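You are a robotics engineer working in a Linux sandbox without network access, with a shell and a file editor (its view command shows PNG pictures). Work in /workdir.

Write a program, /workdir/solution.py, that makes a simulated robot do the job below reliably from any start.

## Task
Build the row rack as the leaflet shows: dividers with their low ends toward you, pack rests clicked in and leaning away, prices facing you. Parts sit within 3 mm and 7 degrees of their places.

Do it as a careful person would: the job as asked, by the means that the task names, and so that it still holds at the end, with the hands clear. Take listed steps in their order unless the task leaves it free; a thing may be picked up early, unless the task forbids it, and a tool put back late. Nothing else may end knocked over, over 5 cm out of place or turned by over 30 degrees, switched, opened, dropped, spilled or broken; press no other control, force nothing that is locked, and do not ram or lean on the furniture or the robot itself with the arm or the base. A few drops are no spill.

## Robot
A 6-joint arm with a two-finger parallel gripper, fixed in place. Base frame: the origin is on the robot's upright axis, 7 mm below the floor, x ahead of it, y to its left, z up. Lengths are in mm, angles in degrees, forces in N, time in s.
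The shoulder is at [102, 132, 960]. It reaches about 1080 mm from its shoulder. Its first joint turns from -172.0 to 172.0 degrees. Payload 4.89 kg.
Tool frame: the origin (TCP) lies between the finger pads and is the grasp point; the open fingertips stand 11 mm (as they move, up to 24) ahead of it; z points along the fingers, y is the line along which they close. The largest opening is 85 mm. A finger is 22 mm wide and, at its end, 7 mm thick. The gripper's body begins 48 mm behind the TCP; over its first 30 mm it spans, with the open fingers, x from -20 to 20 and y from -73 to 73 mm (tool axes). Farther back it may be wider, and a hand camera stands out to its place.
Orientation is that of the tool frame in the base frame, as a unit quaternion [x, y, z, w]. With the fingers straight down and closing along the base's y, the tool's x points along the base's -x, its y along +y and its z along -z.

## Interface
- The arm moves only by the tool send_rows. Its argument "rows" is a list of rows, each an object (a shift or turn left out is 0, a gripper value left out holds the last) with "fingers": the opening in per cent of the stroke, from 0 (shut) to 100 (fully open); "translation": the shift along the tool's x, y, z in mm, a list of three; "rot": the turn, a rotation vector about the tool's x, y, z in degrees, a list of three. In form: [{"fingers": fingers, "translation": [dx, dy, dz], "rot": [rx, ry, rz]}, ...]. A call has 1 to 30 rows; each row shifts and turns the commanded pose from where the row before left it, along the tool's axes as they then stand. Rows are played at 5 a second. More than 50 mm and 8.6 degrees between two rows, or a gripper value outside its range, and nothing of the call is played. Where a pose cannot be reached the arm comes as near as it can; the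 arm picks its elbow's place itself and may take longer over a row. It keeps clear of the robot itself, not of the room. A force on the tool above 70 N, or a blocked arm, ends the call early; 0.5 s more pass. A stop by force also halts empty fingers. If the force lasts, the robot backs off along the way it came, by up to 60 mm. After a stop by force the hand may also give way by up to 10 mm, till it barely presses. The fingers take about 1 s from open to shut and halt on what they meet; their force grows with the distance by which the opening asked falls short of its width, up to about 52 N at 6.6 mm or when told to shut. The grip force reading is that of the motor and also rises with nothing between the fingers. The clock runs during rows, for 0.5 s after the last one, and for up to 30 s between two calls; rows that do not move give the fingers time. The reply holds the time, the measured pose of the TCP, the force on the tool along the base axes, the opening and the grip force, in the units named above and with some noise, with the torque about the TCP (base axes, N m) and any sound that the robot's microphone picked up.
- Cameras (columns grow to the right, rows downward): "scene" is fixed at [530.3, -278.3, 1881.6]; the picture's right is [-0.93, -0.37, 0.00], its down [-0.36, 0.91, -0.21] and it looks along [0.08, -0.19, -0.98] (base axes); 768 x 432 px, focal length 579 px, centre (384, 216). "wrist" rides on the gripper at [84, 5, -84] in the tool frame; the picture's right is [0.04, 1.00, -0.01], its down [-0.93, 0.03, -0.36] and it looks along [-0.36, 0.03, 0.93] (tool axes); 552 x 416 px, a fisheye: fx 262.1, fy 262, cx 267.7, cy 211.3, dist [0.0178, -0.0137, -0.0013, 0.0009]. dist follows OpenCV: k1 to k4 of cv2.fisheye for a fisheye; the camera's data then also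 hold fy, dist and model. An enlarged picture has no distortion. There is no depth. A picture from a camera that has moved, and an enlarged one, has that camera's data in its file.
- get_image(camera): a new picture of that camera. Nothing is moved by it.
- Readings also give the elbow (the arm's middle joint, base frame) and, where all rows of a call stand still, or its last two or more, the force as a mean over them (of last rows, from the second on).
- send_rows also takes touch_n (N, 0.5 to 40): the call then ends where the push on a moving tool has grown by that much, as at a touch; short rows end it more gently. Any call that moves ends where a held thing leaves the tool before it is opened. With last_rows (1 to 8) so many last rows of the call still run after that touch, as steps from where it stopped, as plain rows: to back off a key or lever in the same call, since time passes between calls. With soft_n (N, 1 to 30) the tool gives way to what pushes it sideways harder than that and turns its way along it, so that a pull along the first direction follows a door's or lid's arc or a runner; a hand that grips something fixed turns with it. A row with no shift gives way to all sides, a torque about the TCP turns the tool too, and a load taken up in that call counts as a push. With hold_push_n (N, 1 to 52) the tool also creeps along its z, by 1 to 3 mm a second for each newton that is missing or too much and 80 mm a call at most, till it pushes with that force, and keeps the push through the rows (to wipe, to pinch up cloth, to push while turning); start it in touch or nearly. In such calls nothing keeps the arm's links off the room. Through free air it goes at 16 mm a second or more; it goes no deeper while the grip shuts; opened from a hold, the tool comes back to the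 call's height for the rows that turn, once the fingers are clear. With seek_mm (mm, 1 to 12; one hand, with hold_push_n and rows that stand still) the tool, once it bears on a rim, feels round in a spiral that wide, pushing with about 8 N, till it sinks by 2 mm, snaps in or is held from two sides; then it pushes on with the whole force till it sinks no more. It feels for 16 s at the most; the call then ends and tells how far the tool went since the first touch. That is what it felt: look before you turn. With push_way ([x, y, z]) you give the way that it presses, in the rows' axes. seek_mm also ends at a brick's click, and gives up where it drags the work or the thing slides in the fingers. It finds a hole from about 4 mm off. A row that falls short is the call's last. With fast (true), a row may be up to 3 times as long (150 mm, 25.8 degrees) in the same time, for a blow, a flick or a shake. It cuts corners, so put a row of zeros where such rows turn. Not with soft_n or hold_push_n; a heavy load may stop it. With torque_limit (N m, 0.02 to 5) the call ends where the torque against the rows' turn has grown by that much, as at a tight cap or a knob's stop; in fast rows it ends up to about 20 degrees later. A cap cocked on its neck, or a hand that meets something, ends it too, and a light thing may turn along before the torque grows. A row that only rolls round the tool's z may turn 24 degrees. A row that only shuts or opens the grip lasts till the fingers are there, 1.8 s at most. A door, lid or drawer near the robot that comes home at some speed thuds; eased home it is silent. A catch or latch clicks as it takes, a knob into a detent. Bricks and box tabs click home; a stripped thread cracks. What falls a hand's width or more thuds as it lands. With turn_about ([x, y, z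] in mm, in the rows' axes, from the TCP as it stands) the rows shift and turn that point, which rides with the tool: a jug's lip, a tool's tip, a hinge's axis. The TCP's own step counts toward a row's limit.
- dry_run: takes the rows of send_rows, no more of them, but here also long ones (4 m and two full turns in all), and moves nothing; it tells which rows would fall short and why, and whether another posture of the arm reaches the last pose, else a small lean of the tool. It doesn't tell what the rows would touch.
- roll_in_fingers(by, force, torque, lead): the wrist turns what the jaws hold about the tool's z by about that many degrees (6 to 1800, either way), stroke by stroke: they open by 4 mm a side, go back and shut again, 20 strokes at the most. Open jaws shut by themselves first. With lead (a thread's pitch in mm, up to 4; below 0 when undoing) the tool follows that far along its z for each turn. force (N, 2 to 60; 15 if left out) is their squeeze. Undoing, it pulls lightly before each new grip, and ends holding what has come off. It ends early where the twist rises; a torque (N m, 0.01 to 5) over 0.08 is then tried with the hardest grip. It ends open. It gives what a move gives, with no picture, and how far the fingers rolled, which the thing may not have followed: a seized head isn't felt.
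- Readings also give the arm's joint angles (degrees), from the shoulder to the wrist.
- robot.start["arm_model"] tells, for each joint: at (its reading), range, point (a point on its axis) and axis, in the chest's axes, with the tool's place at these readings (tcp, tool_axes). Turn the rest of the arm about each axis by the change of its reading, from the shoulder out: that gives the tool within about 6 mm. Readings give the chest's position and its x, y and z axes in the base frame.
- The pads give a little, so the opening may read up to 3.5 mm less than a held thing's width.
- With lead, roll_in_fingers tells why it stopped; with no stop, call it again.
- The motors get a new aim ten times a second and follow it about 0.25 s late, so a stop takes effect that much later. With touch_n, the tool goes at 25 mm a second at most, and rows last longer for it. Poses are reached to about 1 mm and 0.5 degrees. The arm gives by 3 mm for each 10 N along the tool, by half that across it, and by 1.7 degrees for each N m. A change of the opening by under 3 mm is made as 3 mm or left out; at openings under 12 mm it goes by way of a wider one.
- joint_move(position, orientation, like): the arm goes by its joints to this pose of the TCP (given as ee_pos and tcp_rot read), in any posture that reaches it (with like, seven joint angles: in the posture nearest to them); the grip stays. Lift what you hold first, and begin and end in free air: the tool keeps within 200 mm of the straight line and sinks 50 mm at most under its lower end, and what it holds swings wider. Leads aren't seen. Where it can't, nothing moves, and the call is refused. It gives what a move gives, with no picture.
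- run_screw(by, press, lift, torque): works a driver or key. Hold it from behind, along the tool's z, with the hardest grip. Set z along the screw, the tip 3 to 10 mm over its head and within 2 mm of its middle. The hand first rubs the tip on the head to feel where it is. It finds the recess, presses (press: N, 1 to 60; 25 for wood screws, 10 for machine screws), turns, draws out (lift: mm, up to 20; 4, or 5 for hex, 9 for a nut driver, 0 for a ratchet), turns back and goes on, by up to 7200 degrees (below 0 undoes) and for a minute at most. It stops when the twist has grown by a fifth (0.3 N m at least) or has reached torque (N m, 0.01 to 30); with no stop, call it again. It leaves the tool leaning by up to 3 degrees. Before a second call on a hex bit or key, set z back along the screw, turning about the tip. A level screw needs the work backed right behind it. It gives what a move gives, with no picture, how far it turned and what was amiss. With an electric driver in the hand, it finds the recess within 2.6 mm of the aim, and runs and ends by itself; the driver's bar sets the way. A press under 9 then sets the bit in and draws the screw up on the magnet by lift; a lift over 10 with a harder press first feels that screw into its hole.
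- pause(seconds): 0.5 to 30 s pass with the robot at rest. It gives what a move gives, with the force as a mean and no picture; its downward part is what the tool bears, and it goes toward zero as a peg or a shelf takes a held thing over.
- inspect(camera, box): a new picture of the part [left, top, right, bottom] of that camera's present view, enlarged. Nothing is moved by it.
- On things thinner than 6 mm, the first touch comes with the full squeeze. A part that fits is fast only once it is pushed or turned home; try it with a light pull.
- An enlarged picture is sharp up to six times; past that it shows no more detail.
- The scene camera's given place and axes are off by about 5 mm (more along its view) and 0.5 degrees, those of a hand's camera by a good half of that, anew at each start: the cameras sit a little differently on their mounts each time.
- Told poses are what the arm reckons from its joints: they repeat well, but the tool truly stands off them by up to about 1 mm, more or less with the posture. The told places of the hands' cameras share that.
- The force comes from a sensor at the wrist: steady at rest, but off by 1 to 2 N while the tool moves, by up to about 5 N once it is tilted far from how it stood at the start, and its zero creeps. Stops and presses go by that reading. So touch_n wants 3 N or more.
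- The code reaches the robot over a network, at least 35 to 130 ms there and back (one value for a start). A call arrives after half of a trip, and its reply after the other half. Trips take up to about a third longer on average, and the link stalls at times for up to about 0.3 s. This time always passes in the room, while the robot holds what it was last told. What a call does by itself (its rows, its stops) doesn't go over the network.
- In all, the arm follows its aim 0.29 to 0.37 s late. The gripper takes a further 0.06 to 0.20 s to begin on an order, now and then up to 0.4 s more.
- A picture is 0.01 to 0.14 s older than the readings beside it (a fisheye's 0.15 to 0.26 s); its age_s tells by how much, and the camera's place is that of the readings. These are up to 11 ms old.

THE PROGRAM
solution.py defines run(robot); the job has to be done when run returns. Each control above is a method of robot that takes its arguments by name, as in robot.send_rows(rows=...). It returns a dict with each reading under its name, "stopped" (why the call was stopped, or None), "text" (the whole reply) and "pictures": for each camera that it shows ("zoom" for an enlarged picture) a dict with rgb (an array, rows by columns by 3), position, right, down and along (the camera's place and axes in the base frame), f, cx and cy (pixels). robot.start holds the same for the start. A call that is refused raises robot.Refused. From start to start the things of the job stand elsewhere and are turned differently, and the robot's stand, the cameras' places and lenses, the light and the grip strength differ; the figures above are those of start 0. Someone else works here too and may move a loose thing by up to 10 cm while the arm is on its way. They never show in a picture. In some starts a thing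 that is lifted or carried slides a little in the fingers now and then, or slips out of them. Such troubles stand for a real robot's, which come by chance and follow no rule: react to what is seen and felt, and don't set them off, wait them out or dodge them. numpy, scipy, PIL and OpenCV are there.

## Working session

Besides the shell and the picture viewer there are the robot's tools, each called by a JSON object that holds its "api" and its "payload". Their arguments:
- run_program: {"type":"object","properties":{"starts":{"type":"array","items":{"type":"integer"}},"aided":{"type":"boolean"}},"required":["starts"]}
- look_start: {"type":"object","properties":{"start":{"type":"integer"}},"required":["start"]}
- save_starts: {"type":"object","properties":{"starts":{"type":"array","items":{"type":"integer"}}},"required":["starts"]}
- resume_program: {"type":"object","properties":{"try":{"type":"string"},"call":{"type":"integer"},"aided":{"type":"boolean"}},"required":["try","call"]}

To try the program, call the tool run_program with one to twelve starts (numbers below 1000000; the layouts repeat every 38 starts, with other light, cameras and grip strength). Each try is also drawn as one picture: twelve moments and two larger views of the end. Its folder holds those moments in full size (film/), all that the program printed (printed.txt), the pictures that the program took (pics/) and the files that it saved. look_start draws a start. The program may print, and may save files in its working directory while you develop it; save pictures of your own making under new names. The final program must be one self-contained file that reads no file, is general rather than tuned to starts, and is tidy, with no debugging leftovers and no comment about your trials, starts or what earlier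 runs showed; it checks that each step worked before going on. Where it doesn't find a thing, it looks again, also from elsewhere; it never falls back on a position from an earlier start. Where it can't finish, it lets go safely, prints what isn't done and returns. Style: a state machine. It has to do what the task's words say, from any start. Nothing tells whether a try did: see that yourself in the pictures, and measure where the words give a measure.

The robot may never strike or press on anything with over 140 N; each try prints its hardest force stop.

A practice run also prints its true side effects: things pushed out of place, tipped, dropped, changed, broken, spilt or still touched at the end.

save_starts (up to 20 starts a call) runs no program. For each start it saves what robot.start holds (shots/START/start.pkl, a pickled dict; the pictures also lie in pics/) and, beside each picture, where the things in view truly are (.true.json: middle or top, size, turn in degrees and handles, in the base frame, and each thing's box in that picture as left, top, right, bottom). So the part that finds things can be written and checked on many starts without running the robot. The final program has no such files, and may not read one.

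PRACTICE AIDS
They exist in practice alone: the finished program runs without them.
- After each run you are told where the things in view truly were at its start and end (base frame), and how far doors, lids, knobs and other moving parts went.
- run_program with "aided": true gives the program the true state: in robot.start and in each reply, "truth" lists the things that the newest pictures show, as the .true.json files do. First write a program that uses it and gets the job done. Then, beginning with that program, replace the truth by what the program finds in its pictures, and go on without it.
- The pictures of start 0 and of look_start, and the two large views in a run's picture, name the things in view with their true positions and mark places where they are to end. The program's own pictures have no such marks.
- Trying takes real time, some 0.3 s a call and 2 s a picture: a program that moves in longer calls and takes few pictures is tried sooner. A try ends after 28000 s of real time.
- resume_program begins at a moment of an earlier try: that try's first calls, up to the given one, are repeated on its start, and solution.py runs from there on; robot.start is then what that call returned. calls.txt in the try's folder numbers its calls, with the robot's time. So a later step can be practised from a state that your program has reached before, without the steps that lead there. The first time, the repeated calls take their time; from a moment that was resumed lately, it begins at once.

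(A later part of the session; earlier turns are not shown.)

```bash
cd /workdir && ls && wc -l src/*.py && ls runs | tail -20 && ls runs/*/pics.bin
```

```text
dev
lay.py
mont.py
ortho_all.py
pics
pics.bin
runs
shots
solution.py
src
start0
trace.txt
   237 src/10_geom.py
   196 src/20_arm.py
   292 src/30_vision.py
   178 src/40_kit.py
   231 src/50_world.py
   123 src/60_survey.py
   209 src/65_find.py
    52 src/66_clutter.py
   100 src/67_track.py
   145 src/70_plan.py
   169 src/80_handle.py
   167 src/85_room.py
   279 src/90_job.py
  2378 total
048_start228007
048_start228008
048_start228009
048_start228010
048_start228011
049_start228002
050_start228002
051_start228002
052_start152014
052_start152016
052_start152027
052_start152032
052_start228000
052_start228001
052_start228002
052_start228003
052_start228004
052_start228005
052_start228008
052_start228010
runs/029_start38020/pics.bin
runs/030_start38035/pics.bin
runs/032_start76000/pics.bin
runs/032_start76003/pics.bin
runs/032_start76007/pics.bin
runs/032_start76009/pics.bin
runs/032_start76016/pics.bin
runs/032_start76020/pics.bin
runs/032_start76023/pics.bin
runs/032_start76027/pics.bin
runs/032_start76028/pics.bin
runs/032_start76035/pics.bin
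runs/032_start76036/pics.bin
runs/032_start76037/pics.bin
runs/041_start114022/pics.bin
runs/045_start152006/pics.bin
runs/045_start152011/pics.bin
runs/045_start152020/pics.bin
runs/046_start152006/pics.bin
runs/046_start152017/pics.bin
runs/046_start152023/pics.bin
runs/049_start228002/pics.bin
runs/050_start228002/pics.bin
runs/051_start228002/pics.bin
```

```bash
cd /workdir && cat src/85_room.py
```

```text
# --------------------------------------------------------------------------- making room to take a part

AWKWARD = 42.0          # a take that costs more than this is worth a drag
DRAG_STEP = (5, 5, 6)   # mm along the board's axes, and degrees
DRAG_OPENING = 16.0
SLIPPERY = 0.15         # the sine of the steepest slope down which fingertips can drag a plate
RUN_UP = 5.0            # how far before a thing the fingertips come down to push it
SLIDE_BACK = 40.0       # how far the base makes way for a part that has fallen in front of it
PUSH_POINTS = np.array([(0, -63.1, -6.5), (0, 63.1, -6.5), (0, 3.6, 5), (0, -49.8, 5)])   # edges, rest and fence


def top_of(kind, T):
    """Where fingertips that come down over a part's centre meet it."""
    points, centre = apply(T, kind.bulk), apply(T, kind.centre)
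    return np.array([*centre[:2], points[np.hypot(*(points - centre)[:, :2].T) < 18, 2].max()])


def can_press(arm, terrain, tools):
    """At which tool poses the arm and the nearly shut hand have room."""
    q, spare = arm.kinematics.solve(tools)
    good, hand = (spare > 1) & terrain.clears_links(arm.kinematics.spheres(q)), arm.hand(DRAG_OPENING)
    for points, level in ((hand.finger_points, 1), (hand.body_points, BODY_LEVEL)):
        good[good] = terrain.above(apply(tools[good], points), level).min(axis=1) > 1
    return good


def upsets(terrain, kind, T):
    """Whether a part that has been slid to pose T tips over or drops there."""
    return np.any(np.greater(gap(terrain.settled(kind, T), T), (4, 6)))


def drags(arm, world, part):
    """Where fingertips can slide a lying part, the nearest first: the effort, the part's pose, the tool's track.

    A track ends soon after the part tips over or drops off a ledge, since it has to be measured anew there;
    each drag that has not freed the part makes it end later.
    """
    kind, terrain = part.kind, world.terrain(but=part)
    pivot = pose(world.board.T[:3, :3], top_of(kind, part.T))
    tools = np.array([pivot @ turn(Z * yaw) @ frame(X, -Z) @ turn(Y * tilt)
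                      @ shift(np.sign(tilt) * PAD / 2, 0, -tip_ahead(DRAG_OPENING))
                      for tilt in (0, -30, 30, -55, 55) for yaw in range(0, 360, 30)])
    tools = tools[can_press(arm, terrain, tools) & can_press(arm, terrain, shift(z=HOVER + 20) @ tools)]
    queue, seen = [(0, (0, 0, 0), part.T, tools[:10, None], None)], {(0, 0, 0)}
    while queue and len(seen) < 9000:
        effort, cell, T, tracks, end = heapq.heappop(queue)
        if any(cell):
            yield effort, T, tracks[0, :end]
        caught = np.sum(terrain.above(apply(T, kind.bulk), 1) < -LEDGE)
        for axis, sign in itertools.product(range(3), (-1, 1)):
            step = sign * DRAG_STEP[axis] * np.eye(3)[axis]
            after, about = tuple(np.add(cell, step)), pivot @ shift(*cell[:2])
            motion = about @ (turn(step) if axis == 2 else shift(*step)) @ inverse(about)
            if after in seen or np.sum(terrain.above(apply(motion @ T, kind.bulk), 1) < -LEDGE) > caught:
                continue
            seen.add(after)
            lying, upset = terrain.settled(kind, motion @ T), upsets(terrain, kind, motion @ T)
            rise = top_of(kind, lying)[2] - top_of(kind, T)[2]
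            tools = shift(z=rise) @ motion @ tracks[:, -1]
            longer = np.concatenate([tracks, tools[:, None]], axis=1)[can_press(arm, terrain, tools)]
            if len(longer) and kind.lies(lying):
                to_leaflet = world.leaflet.shape.distance(apply(inverse(world.leaflet.T) @ lying, kind.probes)).min()
                more = (2 if axis == 2 else 1) + 8 * upset + 3 * max(rise, 0) + 3 * ramp(to_leaflet, 25, 10)
                cut = len(longer[0]) + 1 + 2 * len(part.drag_aims) if upset else None
                heapq.heappush(queue, (effort + more, after, lying, longer, end or cut))


def plan_drag(arm, world, part, to_beat):
    """The tool's track that brings a part to where it is the least awkward to take, if that beats a given cost."""
    terrain, best = world.terrain(but=part), None
    onward = ways_home(arm, world, part, np.full(len(part.kind.grips), 1e6))[0]
    for effort, T, track in drags(arm, world, part):
        if 0.5 * effort + 5 > to_beat:
            break
        in_vain = [np.linalg.norm(apply(T - aim, part.shape.corners), axis=1).mean() for aim in part.drag_aims]
        cost = 0.5 * effort + 12 * ramp(np.array(in_vain), 30, 10).sum()
        cost += grip_costs(arm, terrain, part.kind, T, np.isfinite(onward) & (cost < to_beat)).min()
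        if cost < to_beat and not any(upsets(terrain, part.kind, shift(*off) @ T) for off in disc(6, 6)):
            to_beat, best = cost - 3, track
    return best


def drag(mover, track):
    """Sets the fingertips down on a part and slides it along, pressing all the way."""
    arm = mover.arm
    mover.travel([shift(z=HOVER) @ track[0]], DRAG_OPENING)
    touched = arm.line(shift(z=-20) @ track[0], 4, touch_n=4)
    if touched:
        level = [arm.aim @ inverse(track[0]) @ shift(z=track[0][2, 3] - T[2, 3]) @ T for T in track]
        poses = [level[0]] * 4 + [blend(a, b, share) for a, b in zip(level, level[1:]) for share in (0.5, 1)]
        arm.follow(poses, hold_push_n=7, push_way=(-Z @ arm.aim[:3, :3]).tolist())
    arm.nudge(HOVER * Z, 10)
    arm.settle_aim()
    if not touched:
        raise Trouble("the fingertips did not meet the part")


def pushers(arm, terrain, faces, offset, tilts):
    """The tool poses from which the fingertips can push one of some points on by an offset."""
    way = unit(offset)
    down = unit(way * way[2] - Z)
    tools = np.array([frame(way, down, face - RUN_UP * way) @ turn(Y * tilt)
                      @ shift(-PAD / 2, 0, -tip_ahead(DRAG_OPENING)) @ turn(Z * flip)
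                      for face in faces for tilt in tilts for flip in (180, 0)])
    return tools[can_press(arm, terrain, tools) & can_press(arm, terrain, shift(*offset + 80 * Z) @ tools)]


def push_along(mover, tool, offset, newtons):
    """Lowers the fingertips beside a thing and pushes it on by an offset; gives the shift that they made it go."""
    arm, way = mover.arm, unit(offset)
    mover.travel([shift(z=HOVER + 20) @ tool], DRAG_OPENING)
    start, free = arm.aim, arm.force
    if arm.line(tool, 4, touch_n=4):
        arm.ease(free)
        if gap(arm.tool, tool)[0] > 2.5:
            arm.line(start)
            raise Trouble("the fingertips met something on the way down")
        arm.nudge(0.7 * Z)
    arm.nudge(offset + (RUN_UP + 1) * way, 3, touch_n=newtons)
    gone = (arm.tool - tool)[:3, 3] @ way - RUN_UP
    arm.nudge(-8 * way)
    arm.nudge((HOVER + 20) * Z)
    arm.settle_aim()
    return shift(*gone * way)


def plan_shove(arm, world, part, track):
    """Fingertips slip on a leaning plate that they drag downhill; for such a track, a push on its upper edge, or None.

    The push is the tool's first pose and the offset that takes the plate off its prop.
    """
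    slope = np.sign(part.T[2, 1]) * part.T[:3, 1] * (1, 1, 0)
    way, terrain = unit(slope), world.terrain(but=part)
    if part.kind.name == "pack rest" or slope @ way < SLIPPERY or (track[-1] - track[0])[:3, 3] @ way < 4:
        return None
    centre, points = apply(part.T, part.kind.centre), apply(part.T, part.kind.bulk)
    above, along = terrain.above(points), (points - centre) @ way
    ground = np.where(above > -LEDGE, points[:, 2] - above, -np.inf)
    edge = np.array([*(centre + along.min() * way)[:2], ground.max() + 1.3])
    offset = (along[ground > ground.max() - LEDGE].max() - along.min() + 8) * way
    tools = pushers(arm, terrain, [edge], offset, (0, -20))
    for share in (0.5, 1):
        tools = tools[can_press(arm, terrain, shift(*share * offset + RUN_UP * way) @ tools)]
    return (tools[0], offset) if len(tools) else None


def hemmed_in(world, part):
    """Whether a part lies between the base and the fences' holder, with room behind the base to slide it back."""
    x, y, _ = apply(inverse(world.base.T), part.middle) / world.scale
    behind = apply(world.base.T, world.scale * grid(range(-162, 163, 3), range(72, 64 + int(SLIDE_BACK), 3), [-12]))
    return abs(x) < 190 and -140 < y < -50 and world.terrain().above(behind, 2).min() > 0


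def slide_base(mover, distance):
    """Pushes the base back or forth with the fingertips: by its edge, or else by the foot of a part in its middle."""
    arm, world, terrain = mover.arm, mover.world, mover.world.terrain()
    offset, faces = distance * world.base.T[:3, 1], apply(world.base.T, world.scale * PUSH_POINTS)
    tools = pushers(arm, terrain, faces[terrain.above(faces + 2 * unit(offset)) < 0], offset, (8, 2))
    if not len(tools):
        raise Trouble("there is no room to push the base")
    arm.heard = ""
    world.move(world.base, push_along(mover, tools[0], offset, 20) @ world.base.T)
    for part in world.parts:
        if "pop" in arm.heard and part.home and part.fast and abs(part.home.local[0, 3]) < PITCH / 2:
            part.home, part.fast = None, False
```

```bash
cd /workdir && cat src/90_job.py
```

```text
# --------------------------------------------------------------------------- the job, as a state machine

MOST_ROUNDS = 3          # of looking for the kit, and of checking the finished rack
MOST_MISSES = 4          # mishaps with a part in the hand, after which it is put aside
MOST_SHOVES = 5          # of one part
MOST_TRIES = 30          # takes and mishaps after which a part is given up
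MOST_MISHAPS = 40        # mishaps in all, after which the job is given up
TOLERANCE = (2.6, 5.5)   # how far off its home, in mm and degrees, a part may be seen


class State(enum.Enum):
    SURVEY = enum.auto()     # find the base and the board, calibrate the cameras
    STOCK = enum.auto()      # read the leaflet, find the parts, map what else stands about
    CHOOSE = enum.auto()     # name the next part
    LOCATE = enum.auto()     # measure where it is
    SEARCH = enum.auto()     # look for it if it isn't where it was
    JUDGE = enum.auto()      # tell whether it sits in a home of its
    PLAN = enum.auto()       # choose a grip and a place, or a drag
    DRAG = enum.auto()       # slide it to where it can be taken
    SHOVE = enum.auto()      # push it off what it leans on
    SLIDE = enum.auto()      # slide the base out of its way, or back again
    TAKE = enum.auto()       # lift it
    PUT = enum.auto()        # set it into its home, or down on its way there
    RETHINK = enum.auto()    # after a failed put: measure the grip anew and choose a place anew
    ASIDE = enum.auto()      # where that doesn't help: put it on the table
    WITHDRAW = enum.auto()   # where the arm finds no way: draw back by feel
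    INSPECT = enum.auto()    # check the whole rack
    FINISH = enum.auto()     # tell what isn't done, empty the hand and draw it back
    DONE = enum.auto()


def sits_in(part, T, home, leeway=1.0):
    """Whether a part seen at pose T is in a home; it can't truly be lower than the home's floor."""
    off = shift(*-part.shape.middle) @ inverse(home.T) @ T @ shift(*part.shape.middle)
    off[2, 3] = max(off[2, 3], off[2, 3] / 3)
    return np.all(np.divide(gap(np.eye(4), off), TOLERANCE) < leeway)


class Builder:
    """Each state is the method of its name, which gives the next state or raises Trouble."""

    def __init__(self, robot):
        self.arm = Arm(robot)
        self.eyes = Eyes(robot, self.arm)
        self.mover = Mover(self.arm, self.eyes)
        self.world = self.part = self.match = self.hop = self.track = self.push = None
        self.failed_looks = self.misses = self.mishaps = self.inspections = 0
        self.views = []
        self.slides = []   # the poses on the board that the base is yet to be slid to, the next one last

    def run(self):
        state = State.SURVEY
        while state is not State.DONE:
            try:
                state = getattr(self, state.name.lower())()
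            except Trouble as trouble:
                print(f"{state.name}: {trouble}")
                state = self.after(state, trouble)

    def after(self, state, trouble):
        """The state to go on with after a trouble."""
        if state in (State.SURVEY, State.STOCK):
            self.failed_looks += 1
            return State.SURVEY if self.failed_looks < MOST_ROUNDS else State.FINISH
        if state in (State.INSPECT, State.FINISH):
            return State(state.value + 1)
        self.mishaps, self.failed_looks = self.mishaps + 1, self.failed_looks + isinstance(trouble, Lost)
        if self.mishaps > MOST_MISHAPS or self.failed_looks > 2 * MOST_ROUNDS:
            return State.FINISH
        if state is State.SLIDE:
            return State.CHOOSE
        part = self.part
        part.tries, self.misses = part.tries + 1, self.misses + 1
        if isinstance(trouble, Blocked):   # what was mapped right beside the part may be the part itself
            off = part.shape.distance(apply(inverse(part.T), self.world.clutter))
            self.world.clutter, part.blocked = self.world.clutter[off > 20], part.blocked + 1
        if isinstance(trouble, Dropped) and self.mover.load:
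            part.T, part.last_spot, self.mover.load = None, self.arm.tool[:3, 3], None
            part.haunts = [T for T in (self.match.T, self.hop.place.T) if np.hypot(*(T - self.arm.tool)[:2, 3]) < 70]
        return State.WITHDRAW if isinstance(trouble, Stuck) and state is not State.WITHDRAW else self.go_on()

    def go_on(self):
        if not self.mover.load:
            return State.CHOOSE
        if self.misses <= MOST_MISSES:
            return State.RETHINK
        return State.ASIDE if self.misses <= 2 * MOST_MISSES else State.FINISH

    def survey(self):
        self.mover.park()
        self.world, self.views = survey(self.mover, self.eyes, 25 * self.failed_looks)
        return State.STOCK

    def stock(self):
        world, reliefs = self.world, overviews(self.mover, self.eyes, 25 * self.failed_looks)
        from_wrist = [relief.view for relief in reliefs]
        views = [*self.views[1:], *from_wrist, *scene_tiles(self.mover, self.eyes)]
        place_leaflet(world, views)
        world.parts = kit_parts(world, self.arm, read_leaflet(world, views), backdrops(world, from_wrist))
        take_stock(views, world, np.vstack([relief.points for relief in reliefs]))
        world.clutter = clutter_in(world, reliefs)
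        return State.CHOOSE

    def choose(self):
        left = [part for part in self.world.parts if not part.home and part.tries < MOST_TRIES and part.blocked < 5]
        steps = [part.kind for part in left]
        left.sort(key=lambda part: (part.blocked > 2, steps.index(part.kind), part.blocked > 1))
        self.part = left[0] if left else None
        if self.part:
            return State.LOCATE
        if self.slides and all(part.home for part in self.world.parts):
            return State.SLIDE
        return State.INSPECT if self.inspections < MOST_ROUNDS else State.FINISH

    def locate(self):
        part, self.match = self.part, Match()
        if part.T is not None:
            part.last_spot, part.haunts = part.middle, [part.T]
        return State.JUDGE if self.check(part.haunts) > SURE else State.SEARCH

    def check(self, guesses):
        """Looks closely at guessed poses till the part is surely found; gives the best score so far."""
        for guess in guesses:
            if self.match.score <= SURE:
                self.match = best_of([self.match, look_closely(self.mover, self.eyes, self.part, guess)])
        return self.match.score

    def search(self):
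        mover, eyes, part = self.mover, self.eyes, self.part
        part.T, part.price_seen = None, False
        if part.last_spot is not None and self.check(candidates_near(mover, eyes, part, part.last_spot)) > SEEN:
            return State.JUDGE
        if self.check(candidates_anywhere(mover, eyes, part)) > SEEN:
            return State.JUDGE
        part.tries += MOST_TRIES // 2
        raise Trouble(f"a {part.kind.name} is nowhere to be seen")

    def judge(self):
        part, world, views = self.part, self.world, self.match.views
        part.T = self.match.T
        world.clutter = unexplained(world, world.clutter)
        if part.kind.name != "pack rest" and part.kind.lies(part.T):
            lying = world.terrain(but=part).settled(part.kind, part.T)
            part.T = lying if np.all(np.less(gap(lying, part.T), (3, 5))) else part.T
        if part.kind.name == "fence":
            turn_by_price(views, world, part)
        home = min(part.homes, key=lambda place: gap(place.T, part.T)[0])
        near_home = gap(home.T, part.T)[0] < 15
        if near_home and track_host(views, self.mover, world.base, 12) and sits_in(part, part.T, home):
            if part.kind.name == "fence" and not part.price_seen:
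                raise Trouble("the price on the fence is not to be seen")
            if part.kind.name != "pack rest" or part.fast:
                part.home = home
        return State.CHOOSE if part.home else State.PLAN

    def plan(self):
        part, world = self.part, self.world
        self.hop = plan_hop(self.arm, world, part)
        if self.hop.cost > AWKWARD and part.kind.lies(part.T):
            if not self.slides and hemmed_in(world, part):
                self.slides = [inverse(world.board.T) @ world.base.T @ shift(y=back) for back in (0, SLIDE_BACK)]
                return State.SLIDE
            self.track = plan_drag(self.arm, world, part, self.hop.cost - 20)
            if self.track is not None:
                self.push = plan_shove(self.arm, world, part, self.track)
                return State.SHOVE if self.push and part.shoves < MOST_SHOVES else State.DRAG
        if self.hop.place is None:
            raise Blocked(f"there is no way to take the {part.kind.name} home")
        return State.TAKE

    def drag(self):
        drag(self.mover, self.track)
        self.expect(self.track[-1] @ inverse(self.track[0]))
        self.part.drag_aims.append(self.part.T)
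        return State.CHOOSE

    def shove(self):
        self.part.shoves += 1
        self.expect(push_along(self.mover, *self.push, 6))
        return State.CHOOSE

    def expect(self, motion):
        """Notes where the part should lie once it has been slid by a motion."""
        part = self.part
        part.T = self.world.terrain(but=part).settled(part.kind, shift(z=20) @ motion @ part.T)
        part.tries += 1

    def slide(self):
        distance = (inverse(self.world.base.T) @ self.world.board.T @ self.slides.pop())[1, 3]
        if abs(distance) > 8:
            slide_base(self.mover, distance)
            find_hosts(self.mover, self.eyes)
        return State.CHOOSE

    def take(self):
        part, (_, tool, grip, _) = self.part, self.hop
        part.tries += 1
        self.arm.bad_poses.append(tool)
        self.mover.travel([shift(*HOVER * way_out(tool)) @ tool], part.kind.widths[grip] + CLEARANCE)
        if not still_there(self.eyes.zoom("wrist", part.corners), self.world, part):
            raise Trouble(f"the {part.kind.name} is no longer where it was")
        try:
            take(self.mover, part, tool, grip)
        except Trouble:
            if not self.mover.load:
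                let_go(self.mover, part)
            raise
        self.arm.bad_poses.pop()
        part.drag_aims, self.misses = [], 0
        return State.PUT

    def put(self):
        arm, mover, part, place = self.arm, self.mover, self.part, self.hop.place
        bring_over(mover, self.eyes, part, place)
        free, arm.heard = arm.force, ""
        if not lower(mover, place):
            arm.ease(free)
            if lift(arm, free):
                arm.nudge(20 * Z, 10)
                arm.settle_aim()
            else:
                let_go(mover, part)
            raise Trouble(f"the {part.kind.name} did not go in")
        clicked = part.kind.name == "pack rest" and place in part.homes and click_in(arm, place, free)
        arm.ease(free)
        let_go(mover, part)
        part.fast = clicked and arm.heard.rfind("pop") <= arm.heard.rfind("snap")
        return State.CHOOSE

    def rethink(self):
        part, grip, grips = self.part, self.hop.grip, self.part.kind.grips
        self.arm.bad_poses.append(self.hop.place.T @ grips[grip])
        if self.misses > 1:
            find_hosts(self.mover, self.eyes)
        show_load(self.mover, self.eyes, part)
        off = [sum(gap(inverse(self.mover.load.T), T)) for T in grips]
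        grip = np.argmin(off) if off[grip] > 20 else grip
        place = ways_home(self.arm, self.world, part, np.where(np.arange(len(grips)) == grip, 0, np.inf))[1][grip]
        if place is None:
            return State.ASIDE
        self.hop = self.hop._replace(grip=grip, place=place)
        return State.PUT

    def aside(self):
        set_aside(self.mover, self.part, self.hop.tool)
        return State.CHOOSE

    def withdraw(self):
        arm, rise = self.arm, np.clip(self.world.board.T[2, 3] + 180 - self.arm.tool[2, 3], 0, 50)
        arm.nudge(rise * Z + (70 - rise) * unit((arm.kinematics.origin - arm.tool[:3, 3]) * (1, 1, 0)), touch_n=8)
        self.mover.park()
        return self.go_on()

    def inspect(self):
        world, self.inspections = self.world, self.inspections + 1
        views = views_of(self.mover, self.eyes, world.base.corners, 330, 50, 3)
        if not track_host(views, self.mover, world.base, 12):
            find_hosts(self.mover, self.eyes)
        fitted = [part for part in world.parts if part.home]
        for part in fitted:
            match = best_match(views, world, part, [part.T @ turn(X * lean) for lean in (-3, 0, 3)])
            if match.score < SEEN or not sits_in(part, match.T, part.home, 1.4):
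                part.home = None
        return State.FINISH if all(part.home for part in fitted) else State.CHOOSE

    def finish(self):
        parts = self.world.parts if self.world else []
        missing = [part.kind.name for part in parts if not part.home] if parts else ["any part"]
        print("Not fitted: " + ", ".join(missing) if missing else "The rack is built.")
        if self.mover.load:
            self.aside()
        self.mover.park()
        return State.DONE


def run(robot):
    Builder(robot).run()
```

```bash
cd /workdir && cat src/20_arm.py src/50_world.py
```

```text
# --------------------------------------------------------------------------- the arm and the hand

STROKE = 85.0                 # largest opening of the fingers
PAD = 22.0                    # width of a finger
CLEARANCE = 12.0              # how much wider than a part the fingers are opened
ROW_MM, ROW_DEG = 40.0, 7.5   # longest step of one row
LINK_RADIUS = 62.0            # spheres of this size wrap the forearm and the wrist
STAND = (92, 215, -174)       # the front top corner of the robot's stand, from its first joint
GIVE = (0.2, 0.2, 0.45)       # how far the arm gives along the tool's axes, in mm for each newton
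STILL = {"translation": [0, 0, 0]}


class Kinematics:
    """Closed-form kinematics of the six-joint arm, elbow up, for stacks of poses; lengths from the arm model."""

    def __init__(self, start):
        model = start["arm_model"]
        points = np.delete(np.array(model["point"], float), 2, axis=0) + start["chest position"]
        axes = unit(np.delete(np.array(model["axis"], float), 2, axis=0))
        tcp = np.array(model["tcp"]) + start["chest position"]
        self.origin = points[0]
        self.upper, self.fore = (np.linalg.norm(np.cross(points[i + 1] - points[i], axes[1])) for i in (1, 2))
        self.side = (points[4] - self.origin) @ axes[1]
        self.link = abs((tcp - points[4]) @ axes[4])
        self.tool = (tcp - points[4]) @ axes[5]
        self.low, self.high = np.delete(np.array(model["range"], float), 2, axis=0).T + [[2.5], [-2.5]]
        self.low[::2], self.high[::2] = (-102, 14, 18), (102, 157, 162)   # facing ahead, neither stretched nor folded

    @staticmethod
    def _axes(q1, pitch):
        out = np.cos(q1)[:, None] * X + np.sin(q1)[:, None] * Y
        return out, np.cross(Z, out), out * np.cos(pitch)[:, None] - Z * np.sin(pitch)[:, None]

    def _links(self, q):
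        q1, q2, q3, q4 = np.radians(q[:, :4]).T
        out, across, link = self._axes(q1, q2 + q3 - q4)
        elbow = self.origin + self.upper * (out * np.sin(q2)[:, None] + Z * np.cos(q2)[:, None])
        wrist = elbow + self.fore * (out * np.sin(q2 + q3)[:, None] + Z * np.cos(q2 + q3)[:, None])
        return elbow, wrist, across, link

    def forward(self, q):
        _, wrist, across, link = self._links(q)
        q5, q6 = np.radians(q[:, 4:]).T[..., None]
        z = across * np.cos(q5) - np.cross(link, across) * np.sin(q5)
        x = -link * np.cos(q6) - np.cross(z, link) * np.sin(q6)
        tcp = wrist + self.side * across + self.link * link + self.tool * z
        return np.array([frame(*row) for row in zip(x, z, tcp)])

    def solve(self, poses):
        """Joint angles for tool poses, and the degrees left to the nearest limit (negative: out of reach)."""
        x, y, z, tcp = np.moveaxis(poses[:, :3], 2, 0)
        centre = tcp - self.tool * z - self.origin
        radius = np.maximum(np.hypot(centre[:, 0], centre[:, 1]), self.side)
        q1 = np.arctan2(centre[:, 1], centre[:, 0]) - np.arcsin(self.side / radius)
        pitch = np.arctan2(-z[:, 0] * np.cos(q1) - z[:, 1] * np.sin(q1), -z[:, 2])
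        out, across, link = self._axes(q1, pitch)
        wrist = centre - self.link * link - self.side * across
        far, up = dot(wrist, out), wrist[:, 2]
        bend = np.clip((far ** 2 + up ** 2 - self.upper ** 2 - self.fore ** 2) / (2 * self.upper * self.fore), -1, 1)
        q3 = np.arccos(bend)
        q2 = np.arctan2(far, up) - np.arctan2(self.fore * np.sin(q3), self.upper + self.fore * bend)
        q5, q6 = np.arccos(np.clip(dot(z, across), -1, 1)), np.arctan2(dot(y, link), -dot(x, link))
        q = np.degrees(np.column_stack([q1, q2, q3, q2 + q3 - pitch, q5, q6]))
        off_stand = [np.linalg.norm(np.maximum(np.column_stack([p[:, 0], np.abs(p[:, 1]), p[:, 2]]) - STAND, 0), axis=1)
                     for p in (wrist, centre, tcp - self.origin)]
        off_forearm = np.maximum(225 - q[:, 3], 138 - q[:, 4])
        off_wrist = 144 + 20 * np.sin(q6 - np.radians(53)) ** 2 - q[:, 4]
        off_body = np.minimum(np.min(off_stand, axis=0) - 88, far - 160) / 3
        return q, np.min([*(q - self.low).T, *(self.high - q).T, off_forearm, off_wrist, off_body], axis=0)

    def spheres(self, q):
        """Centres of the spheres along the forearm and the wrist."""
        elbow, wrist, across, link = self._links(q)
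        centres = [elbow + t * (wrist - elbow) for t in np.linspace(0, 1.04, 7)]
        centres += [wrist + 0.5 * self.side * across]
        centres += [wrist + self.side * across + t * self.link * link for t in (-0.15, 0.4, 1)]
        return np.stack(centres, axis=1)


def tip_ahead(opening):
    """How far the fingertips stand ahead of the TCP."""
    return np.sqrt(57.15 ** 2 - (opening / 2 - 5.3) ** 2) - 32.6


class Hand:
    """The gripper's outline in the tool frame, with the fingers anywhere between two openings."""

    def __init__(self, camera, narrow, wide):
        def fingers(profile):
            return [[(s * x, side * (opening / 2 + y), tip_ahead(opening) - back)
                     for opening in (narrow, wide) for x, y, back in profile for s in (-1, 1)] for side in (-1, 1)]

        pads = fingers([(11, 0, 0), (11, 7, 0), (11, 0, 38), (11, 7, 38)])
        backs = fingers([(7.5, 7, 5), (7.5, 13, 11), (7.5, 7, 50), (7.5, 31, 45), (7.5, 33, 52)])
        links = fingers([(19.5, 0, 41), (19.5, 5, 37), (19.5, 13, 38), (13.5, 32, 45), (19.5, 0, 52)])
        links = [np.vstack([link, grid((-19.5, 19.5), (side * 8, side * 68), [-85])])
                 for link, side in zip(links, (-1, 1))]
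        ring = np.radians(np.arange(0, 360, 22.5))
        body = [[(r * np.cos(a), r * np.sin(a), z) for a in ring for r, z in ((43, -80), (43, -190), (46, -290))],
                np.vstack([block(0, 0, 60, 50, [-48]), block(0, 0, 86, 70, [-56, -80])]),
                grid((-55, -30), (-14, 14), (-115, -74)),
                grid((30, camera[0] + 24), (camera[1] - 17, camera[1] + 17), (camera[2] - 30, camera[2] + 9))]
        self.shape = Shape(pads + backs + links + body, spacing=50)
        near, far = Shape(pads + backs, spacing=4), Shape(links + body, spacing=14)
        self.finger_points, self.body_points = (np.vstack([s.points, s.corners]) for s in (near, far))


class Arm:
    """Sends the tool along poses and keeps the newest readings."""

    def __init__(self, robot):
        self.robot = robot
        self.kinematics = Kinematics(robot.start)
        self.heard = ""
        self.read(robot.start)
        self.aim, self.doubt = self.tool, 0.0   # the commanded pose, and how little it is to be trusted
        self.bad_poses = []                     # where the hand has failed to take or to put a part
        self.camera = inverse(self.tool) @ camera_pose(robot.start["pictures"]["wrist"])
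        self._hand = functools.lru_cache(None)(functools.partial(Hand, self.camera[:3, 3]))

    def hand(self, narrow, wide=None):
        return self._hand(round(narrow), round(narrow if wide is None else wide))

    def read(self, reply):
        self.tool = pose(Rotation.from_quat(reply["tcp_rot"]).as_matrix(), reply["ee_pos"])
        self.joints = np.delete(np.array(reply["joint angles"], float), 2)
        self.force = np.array(reply.get("mean force", reply["force"]), float)
        self.opening = reply["opening"]
        self.stopped = reply.get("stopped") or ""
        self.heard += str(reply.get("heard", ""))

    def send(self, rows, **options):
        try:
            reply = self.robot.send_rows(rows=rows, **options)
        except self.robot.Refused as refusal:
            raise Trouble(f"a move was refused ({refusal})") from refusal
        self.read(reply)
        if self.stopped or "hold_push_n" in options or "out of reach" in reply["text"]:
            self.aim, self.doubt = self.tool, 1.0
        if "left the tool" in self.stopped:
            raise Dropped("the part slipped out of the fingers")
        if "out of reach" in reply["text"] and "hold_push_n" not in options:
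            raise Trouble("the arm fell short of its aim")
        if self.stopped and not options:
            raise Trouble(f"the arm was {self.stopped}")

    def rows(self, poses):
        steps = [inverse(before) @ after for before, after in zip([self.aim, *poses], poses)]
        return [{"translation": step[:3, 3].tolist(), "rot": rotvec_of(step).tolist()} for step in steps]

    def can_follow(self, poses):
        return "fall short" not in self.robot.dry_run(rows=self.rows(poses[::-1 - len(poses) // 30][::-1]))["text"]

    def follow(self, poses, opening=None, settle=2, **options):
        """Passes through the poses, one row each, and tells whether a touch ended the move."""
        rows = self.rows(poses)
        if opening is not None:
            rows[0]["fingers"] = 100 * min(opening / STROKE, 1.0)
        rows += [STILL] * settle
        for i in range(0, len(rows), 30):
            self.send(rows[i:i + 30], **options)
            if self.stopped:
                return True
            self.aim = poses[:i + 30][-1]
        return False

    @staticmethod
    def steps(start, end, mm=ROW_MM):
        distance, angle = gap(start, end)
        count = int(max(distance / mm, angle / ROW_DEG)) + 1
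        return [blend(start, end, (i + 1) / count) for i in range(count)]

    def line(self, T, mm=15.0, **options):
        return self.follow(self.steps(self.aim, T, mm), **options)

    def nudge(self, offset, mm=15.0, **options):
        return self.line(shift(*offset) @ self.aim, mm, **options)

    def push(self, way, newtons, **options):
        self.send([STILL] * 5, hold_push_n=newtons, push_way=(way @ self.tool[:3, :3]).tolist(), **options)

    def ease(self, free):
        """Backs off till the force is about the one read in free air."""
        for _ in range(4):
            if np.linalg.norm(self.force - free) > 2.5:
                self.nudge(self.tool[:3, :3] @ (GIVE * ((self.force - free) @ self.tool[:3, :3])))

    def settle_aim(self):
        """In free air the tool stands where it is commanded, so its readings correct a doubtful aim."""
        self.aim = blend(self.aim, self.tool, self.doubt)
        self.doubt /= 1 + self.doubt

    def grip(self, opening):
        self.send([{"fingers": 100 * min(opening / STROKE, 1.0)}])


# --------------------------------------------------------------------------- what stands where

MARGINS = (0.0, 1.5, 3.0, 6.0, 9.0, 15.0)   # sideways clearances that are told apart
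BODY_LEVEL = 3                              # the hand's body always keeps at least this one of them
LEDGE = 3.5                                 # a lying part doesn't slide up a step this high
TALLEST = 125.0                             # what has not been looked at is taken to be this high
BACK_WALL = 320.0                           # nothing goes farther back than the leaflet's top
HEADROOM, HEADROOM_FROM = 570.0, -60.0      # the arm stays this low over the back of the table


class Terrain:
    """The heights of all that stands on the table, mapped in the board's frame."""
    CELL, LOW, HIGH = 1.5, np.array([-720.0, -600.0]), np.array([840.0, 420.0])

    def __init__(self, board, table, things, clutter=()):
        self.into = inverse(board)
        heights = np.full(self.cells(self.HIGH) + 1, table, np.float32)
        clutter = apply(self.into, np.reshape(clutter, (-1, 3)))
        np.maximum.at(heights, tuple(self.cells(clutter).T), clutter[:, 2])
        heights = cv2.morphologyEx(cv2.dilate(heights, None), cv2.MORPH_CLOSE, np.ones((25, 25)))
        heights[:, self.cells(np.array([0, BACK_WALL]))[1]:] = 2000
        for thing in things:
            for solid in thing.shape.solids:
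                self.add(heights, apply(self.into @ thing.T, solid))
        self.levels = [cv2.dilate(heights, cv2.getStructuringElement(cv2.MORPH_ELLIPSE, (size, size)))
                       for size in (2 * int(margin / self.CELL) + 1 for margin in MARGINS)]
        reach = np.hypot(*np.mgrid[-5:6, -5:6]) * 8 * self.CELL
        self.for_links = ndimage.grey_dilation(self.levels[-1][::8, ::8], footprint=reach < LINK_RADIUS,
                                               structure=np.sqrt(np.maximum(LINK_RADIUS ** 2 - reach ** 2, 0)))

    def cells(self, points):
        return ((np.clip(points[..., :2], self.LOW, self.HIGH) - self.LOW) / self.CELL + 0.5).astype(int)

    def add(self, heights, corners):
        cells = self.cells(corners)
        low, high = cells.min(axis=0), cells.max(axis=0) + 1
        covered = np.zeros(high - low, np.uint8)
        cv2.fillConvexPoly(covered, cv2.convexHull((cells - low)[:, ::-1].astype(np.int32)), 1)
        inside = np.argwhere(covered) + low
        planes = ConvexHull(corners).equations
        planes = planes[planes[:, 2] > 0.15]
        top = (-((inside * self.CELL + self.LOW) @ planes[:, :2].T + planes[:, 3]) / planes[:, 2]).min(axis=1)
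        heights[tuple(inside.T)] = np.maximum(heights[tuple(inside.T)], top)

    def above(self, points, level=0):
        """How high points are over the heights within one of the margins."""
        points = apply(self.into, points)
        cells = self.cells(points)
        return points[..., 2] - self.levels[level][cells[..., 0], cells[..., 1]]

    def settled(self, kind, T):
        """The pose into which a lying part sinks and tips when it is pressed down at its centre."""
        centre, points = apply(T, kind.centre), apply(T, kind.bulk)
        above = self.above(points)
        ground = np.column_stack([(points - centre)[:, :2], -above])[above > -LEDGE]
        planes = ConvexHull(np.vstack([ground, block(0, 0, 9, 9, (-999, -998))])).equations
        *normal, offset = max(planes[planes[:, 2] > 1e-6], key=lambda plane: plane[3] / plane[2])
        return shift(z=-offset / normal[2]) @ turn_about(np.degrees(np.cross(Z, normal)), centre) @ T

    def clears_links(self, spheres):
        spheres = apply(self.into, spheres)
        cells = self.cells(spheres) // 8
        low_enough = (spheres[..., 2] + LINK_RADIUS < HEADROOM) | (spheres[..., 1] + LINK_RADIUS < HEADROOM_FROM)
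        return np.all(low_enough & (spheres[..., 2] > self.for_links[cells[..., 0], cells[..., 1]] + 5), axis=-1)

    def room(self, poses, hand):
        """The widest margin that the hand keeps at each pose; negative where it would hit something."""
        room, alive = np.full(len(poses), -1.0), np.arange(len(poses))
        for level, margin in enumerate(MARGINS):
            alive = alive[self.above(apply(poses[alive], hand.finger_points), level).min(axis=1) > 0]
            if level == 0 or level > BODY_LEVEL:
                alive = alive[self.above(apply(poses[alive], hand.body_points), max(level, BODY_LEVEL)).min(axis=1) > 2]
            room[alive] = margin
        return room


class Part(Thing):
    """A part of the kit; its pose is None while it is held or lost."""

    def __init__(self, kind, likeness, homes):
        super().__init__(kind.shape, None)
        self.kind, self.likeness, self.homes = kind, likeness, homes
        self.home = None          # the one of its homes that it has been seen to sit in
        self.last_spot = None     # where it was when it got lost
        self.haunts = []          # poses to look at first if it is lost
        self.drag_aims = []       # poses that it was to be dragged to since it was last lifted
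        self.fast = False         # whether it has clicked in, or has withstood a pull, where it now is
        self.price_seen = False   # whether a fence's price has shown which way round and up it is
        self.tries = 0            # takes, drags and mishaps
        self.shoves = 0           # how often it was pushed by its edge
        self.blocked = 0          # how often no way was found to take it


class World:
    """All that is known of the table."""

    def __init__(self, base, scale):
        self.scale = scale
        self.base = Thing(base_shape(scale), base)
        self.board = Thing(board_shape(scale), levelled(base))
        self.leaflet = Thing(leaflet_shape(850, 1.08), self.on_board(*LEAFLET_FOOT) @ turn(X * LEAFLET_SLOPE))
        self.parts = []
        self.clutter = None   # points on things that don't belong to the kit, once they have been looked for

    def on_board(self, x, y, z):
        return self.board.T @ shift(*self.scale * np.array([x, y, z]))

    def move(self, host, T):
        """Notes a new pose of the board or the base, and of the parts that are fitted."""
        host.T = T
        for part in self.parts:
            part.T = part.home.T if part.home else part.T

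    def ground(self, points):
        """The points on the table, the board or the base under some points; narrow gaps are bridged."""
        bare = Terrain(self.board.T, TABLE_TOP * self.scale, [self.board, self.base])
        return points - np.outer(bare.above(points, len(MARGINS) - 1), Z)

    def things(self, but=None):
        return [t for t in (self.board, self.base, self.leaflet, *self.parts) if t is not but and t.T is not None]

    def terrain(self, but=None):
        if self.clutter is None:
            return Terrain(self.board.T, TALLEST, [self.leaflet])
        return Terrain(self.board.T, TABLE_TOP * self.scale, self.things(but), self.clutter)


# --------------------------------------------------------------------------- getting about

LIFTS = (0, 25, 50, 80, 120, 170, -40)   # how far the hand may rise at the beginning and sink at the end of a way
ARCHES = (0, 6, 12, -6)                  # by how many degrees the shoulder may raise the arm in between


class Mover:
    """Takes the hand, and what it holds, clear of everything to a pose or to a place to look from."""

    def __init__(self, arm, eyes):
        self.arm, self.eyes, self.kinematics = arm, eyes, arm.kinematics
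        self.world = None
        self.load = None   # the held part, with its pose in the tool frame

    def swing(self, start, end, arch=0):
        """Poses, a row apart, by which the joints turn evenly from one pose to another."""
        def path(count):
            raised = np.outer(np.sin(np.linspace(0, np.pi, count)), (0, arch, 0, arch, 0, 0))
            return self.kinematics.forward(np.linspace(first, last, count) - raised)

        first, last = self.kinematics.solve(np.array([start, end]))[0]
        poses = path(13)
        longest = np.max([np.divide(gap(a, b), (ROW_MM, ROW_DEG)) for a, b in zip(poses, poses[1:])])
        return list(path(int(12 * longest) + 2))

    def airy(self, poses, hand, terrain, height=15.0, least_spare=1.0):
        """At which poses the arm, the hand and its load are well clear of everything."""
        points = [hand.finger_points, hand.body_points]
        if self.load:
            points.append(apply(self.load.T, self.load.shape.points))
        q, spare = self.kinematics.solve(poses)
        clear = terrain.above(apply(poses, np.vstack(points)), len(MARGINS) - 1).min(axis=1) > height
        return clear & (spare > least_spare) & terrain.clears_links(self.kinematics.spheres(q))

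    def routes(self, start, goal, hand, terrain):
        """Clear ways up, across and down to a goal: those with ample room first, and of them the lowest."""
        spare = min(self.kinematics.solve(start[None])[1][0], 0) - 1.5
        lifts = sorted(itertools.product(LIFTS, LIFTS), key=lambda pair: np.abs(pair).sum())
        for height, arch, (first, last) in itertools.product((20 if self.load else 45, 10), ARCHES, lifts):
            needs = hand, terrain, height, spare
            up, over = shift(z=first) @ start, shift(z=last) @ goal
            if self.airy(np.array([up, over]), *needs).all():
                path = self.swing(up, over, arch)
                between = [blend(a, b, 0.5) for a, b in zip(path, path[1:])]
                if self.airy(np.array([*path, *between]), *needs).all():
                    rise = self.arm.steps(start, up, 25) + [up] if first else []
                    sink = [over] + self.arm.steps(over, goal, 25) if last else []
                    yield [*rise, *path[1:], *sink]

    def travel(self, goals, opening=None):
        """Goes to the first of the goals to which there is a way."""
        hand = self.arm.hand(*sorted((self.arm.opening, opening or self.arm.opening)))
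        terrain = self.world and self.world.terrain()
        for goal in goals:
            paths = self.routes(self.arm.aim, goal, hand, terrain) if terrain else [self.swing(self.arm.aim, goal)[1:]]
            path = next(filter(self.arm.can_follow, itertools.islice(paths, 12)), None)
            if path:
                self.arm.follow(path, opening, settle=3)
                self.arm.settle_aim()
                return
        raise Stuck("there is no clear way for the arm")

    def park(self):
        """Draws the arm back to where it leaves the scene camera the freest view of the table."""
        camera, origin = self.eyes.scene_camera, self.kinematics.origin
        if self.world:
            height, watched = self.world.board.T[2, 3] + 190, apply(self.world.board.T, disc(1, 0.25) * (450, 300, 0))
        else:
            height = self.arm.aim[2, 3]
            watched = camera[:3, 3] + camera[:3, 2] * (height - 300 - camera[2, 3]) / camera[2, 2] + disc(300, 75)
        ahead = heading(watched.mean(axis=0) - origin)
        poses = np.array([shift(*origin[:2], height) @ turn(Z * (ahead + aside)) @ frame(-X, -Z, X * radius)
                          for aside in range(-30, 61, 10) for radius in (340, 400)])
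        q, spare = self.kinematics.solve(poses)
        links = self.kinematics.spheres(q)[:, :, None] - camera[:3, 3]
        freedom = np.minimum(angle_between(links, watched - camera[:3, 3]), 10).mean(axis=(1, 2))
        order = np.argsort(1e-4 * np.abs(q - self.arm.joints).max(axis=1) - freedom * (spare > 0))
        self.travel(poses[order])

    def look_at(self, target, distance, earlier=(), like=None, facing=None, but=None):
        """Aims the wrist camera at a point: from a new side, near the tool pose like, or before a plate's face."""
        board, camera = self.world.board.T, self.arm.camera
        poses = []
        for yaw, lean, aside in itertools.product(range(0, 360, 15), (0, 18, 36), (-0.4, 0, 0.4)):
            T = board @ turn(Z * yaw) @ frame(X, -Z) @ turn(-Y * lean)
            poses.append(shift(*target - apply(T @ camera, distance * unit((aside, -0.25, 1)))) @ T)
        poses = np.array(poses)
        poses = poses[self.airy(poses, self.arm.hand(STROKE), self.world.terrain())]
        q, spare = self.kinematics.solve(poses)
        eyes = (poses @ camera)[:, :3, 3]
        wish = self.kinematics.solve((self.arm.aim if like is None else like)[None])[0]
        cost = np.abs(q - wish).max(axis=1) + 0.2 * np.abs(q - wish).sum(axis=1) + 60 * ramp(spare, 8, 0)
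        for view in earlier:
            cost += 400 * ramp(angle_between(eyes - target, view.eye - target), 40, 0)
        if facing is not None:
            before = unit(eyes - target) @ facing
            cost += 600 * ramp(np.abs(before) if earlier else before, 0.33, 0)
        probes = target + grid((-15, 15), (-15, 15), (0, 10))
        for thing in self.world.things(but):
            if thing in self.world.parts and np.linalg.norm(thing.middle - target) < 150:
                cost += [150 * thing.hides(eye, probes).mean() for eye in eyes]
        self.travel(poses[np.argsort(cost)[:6]], None if self.load else STROKE)
```

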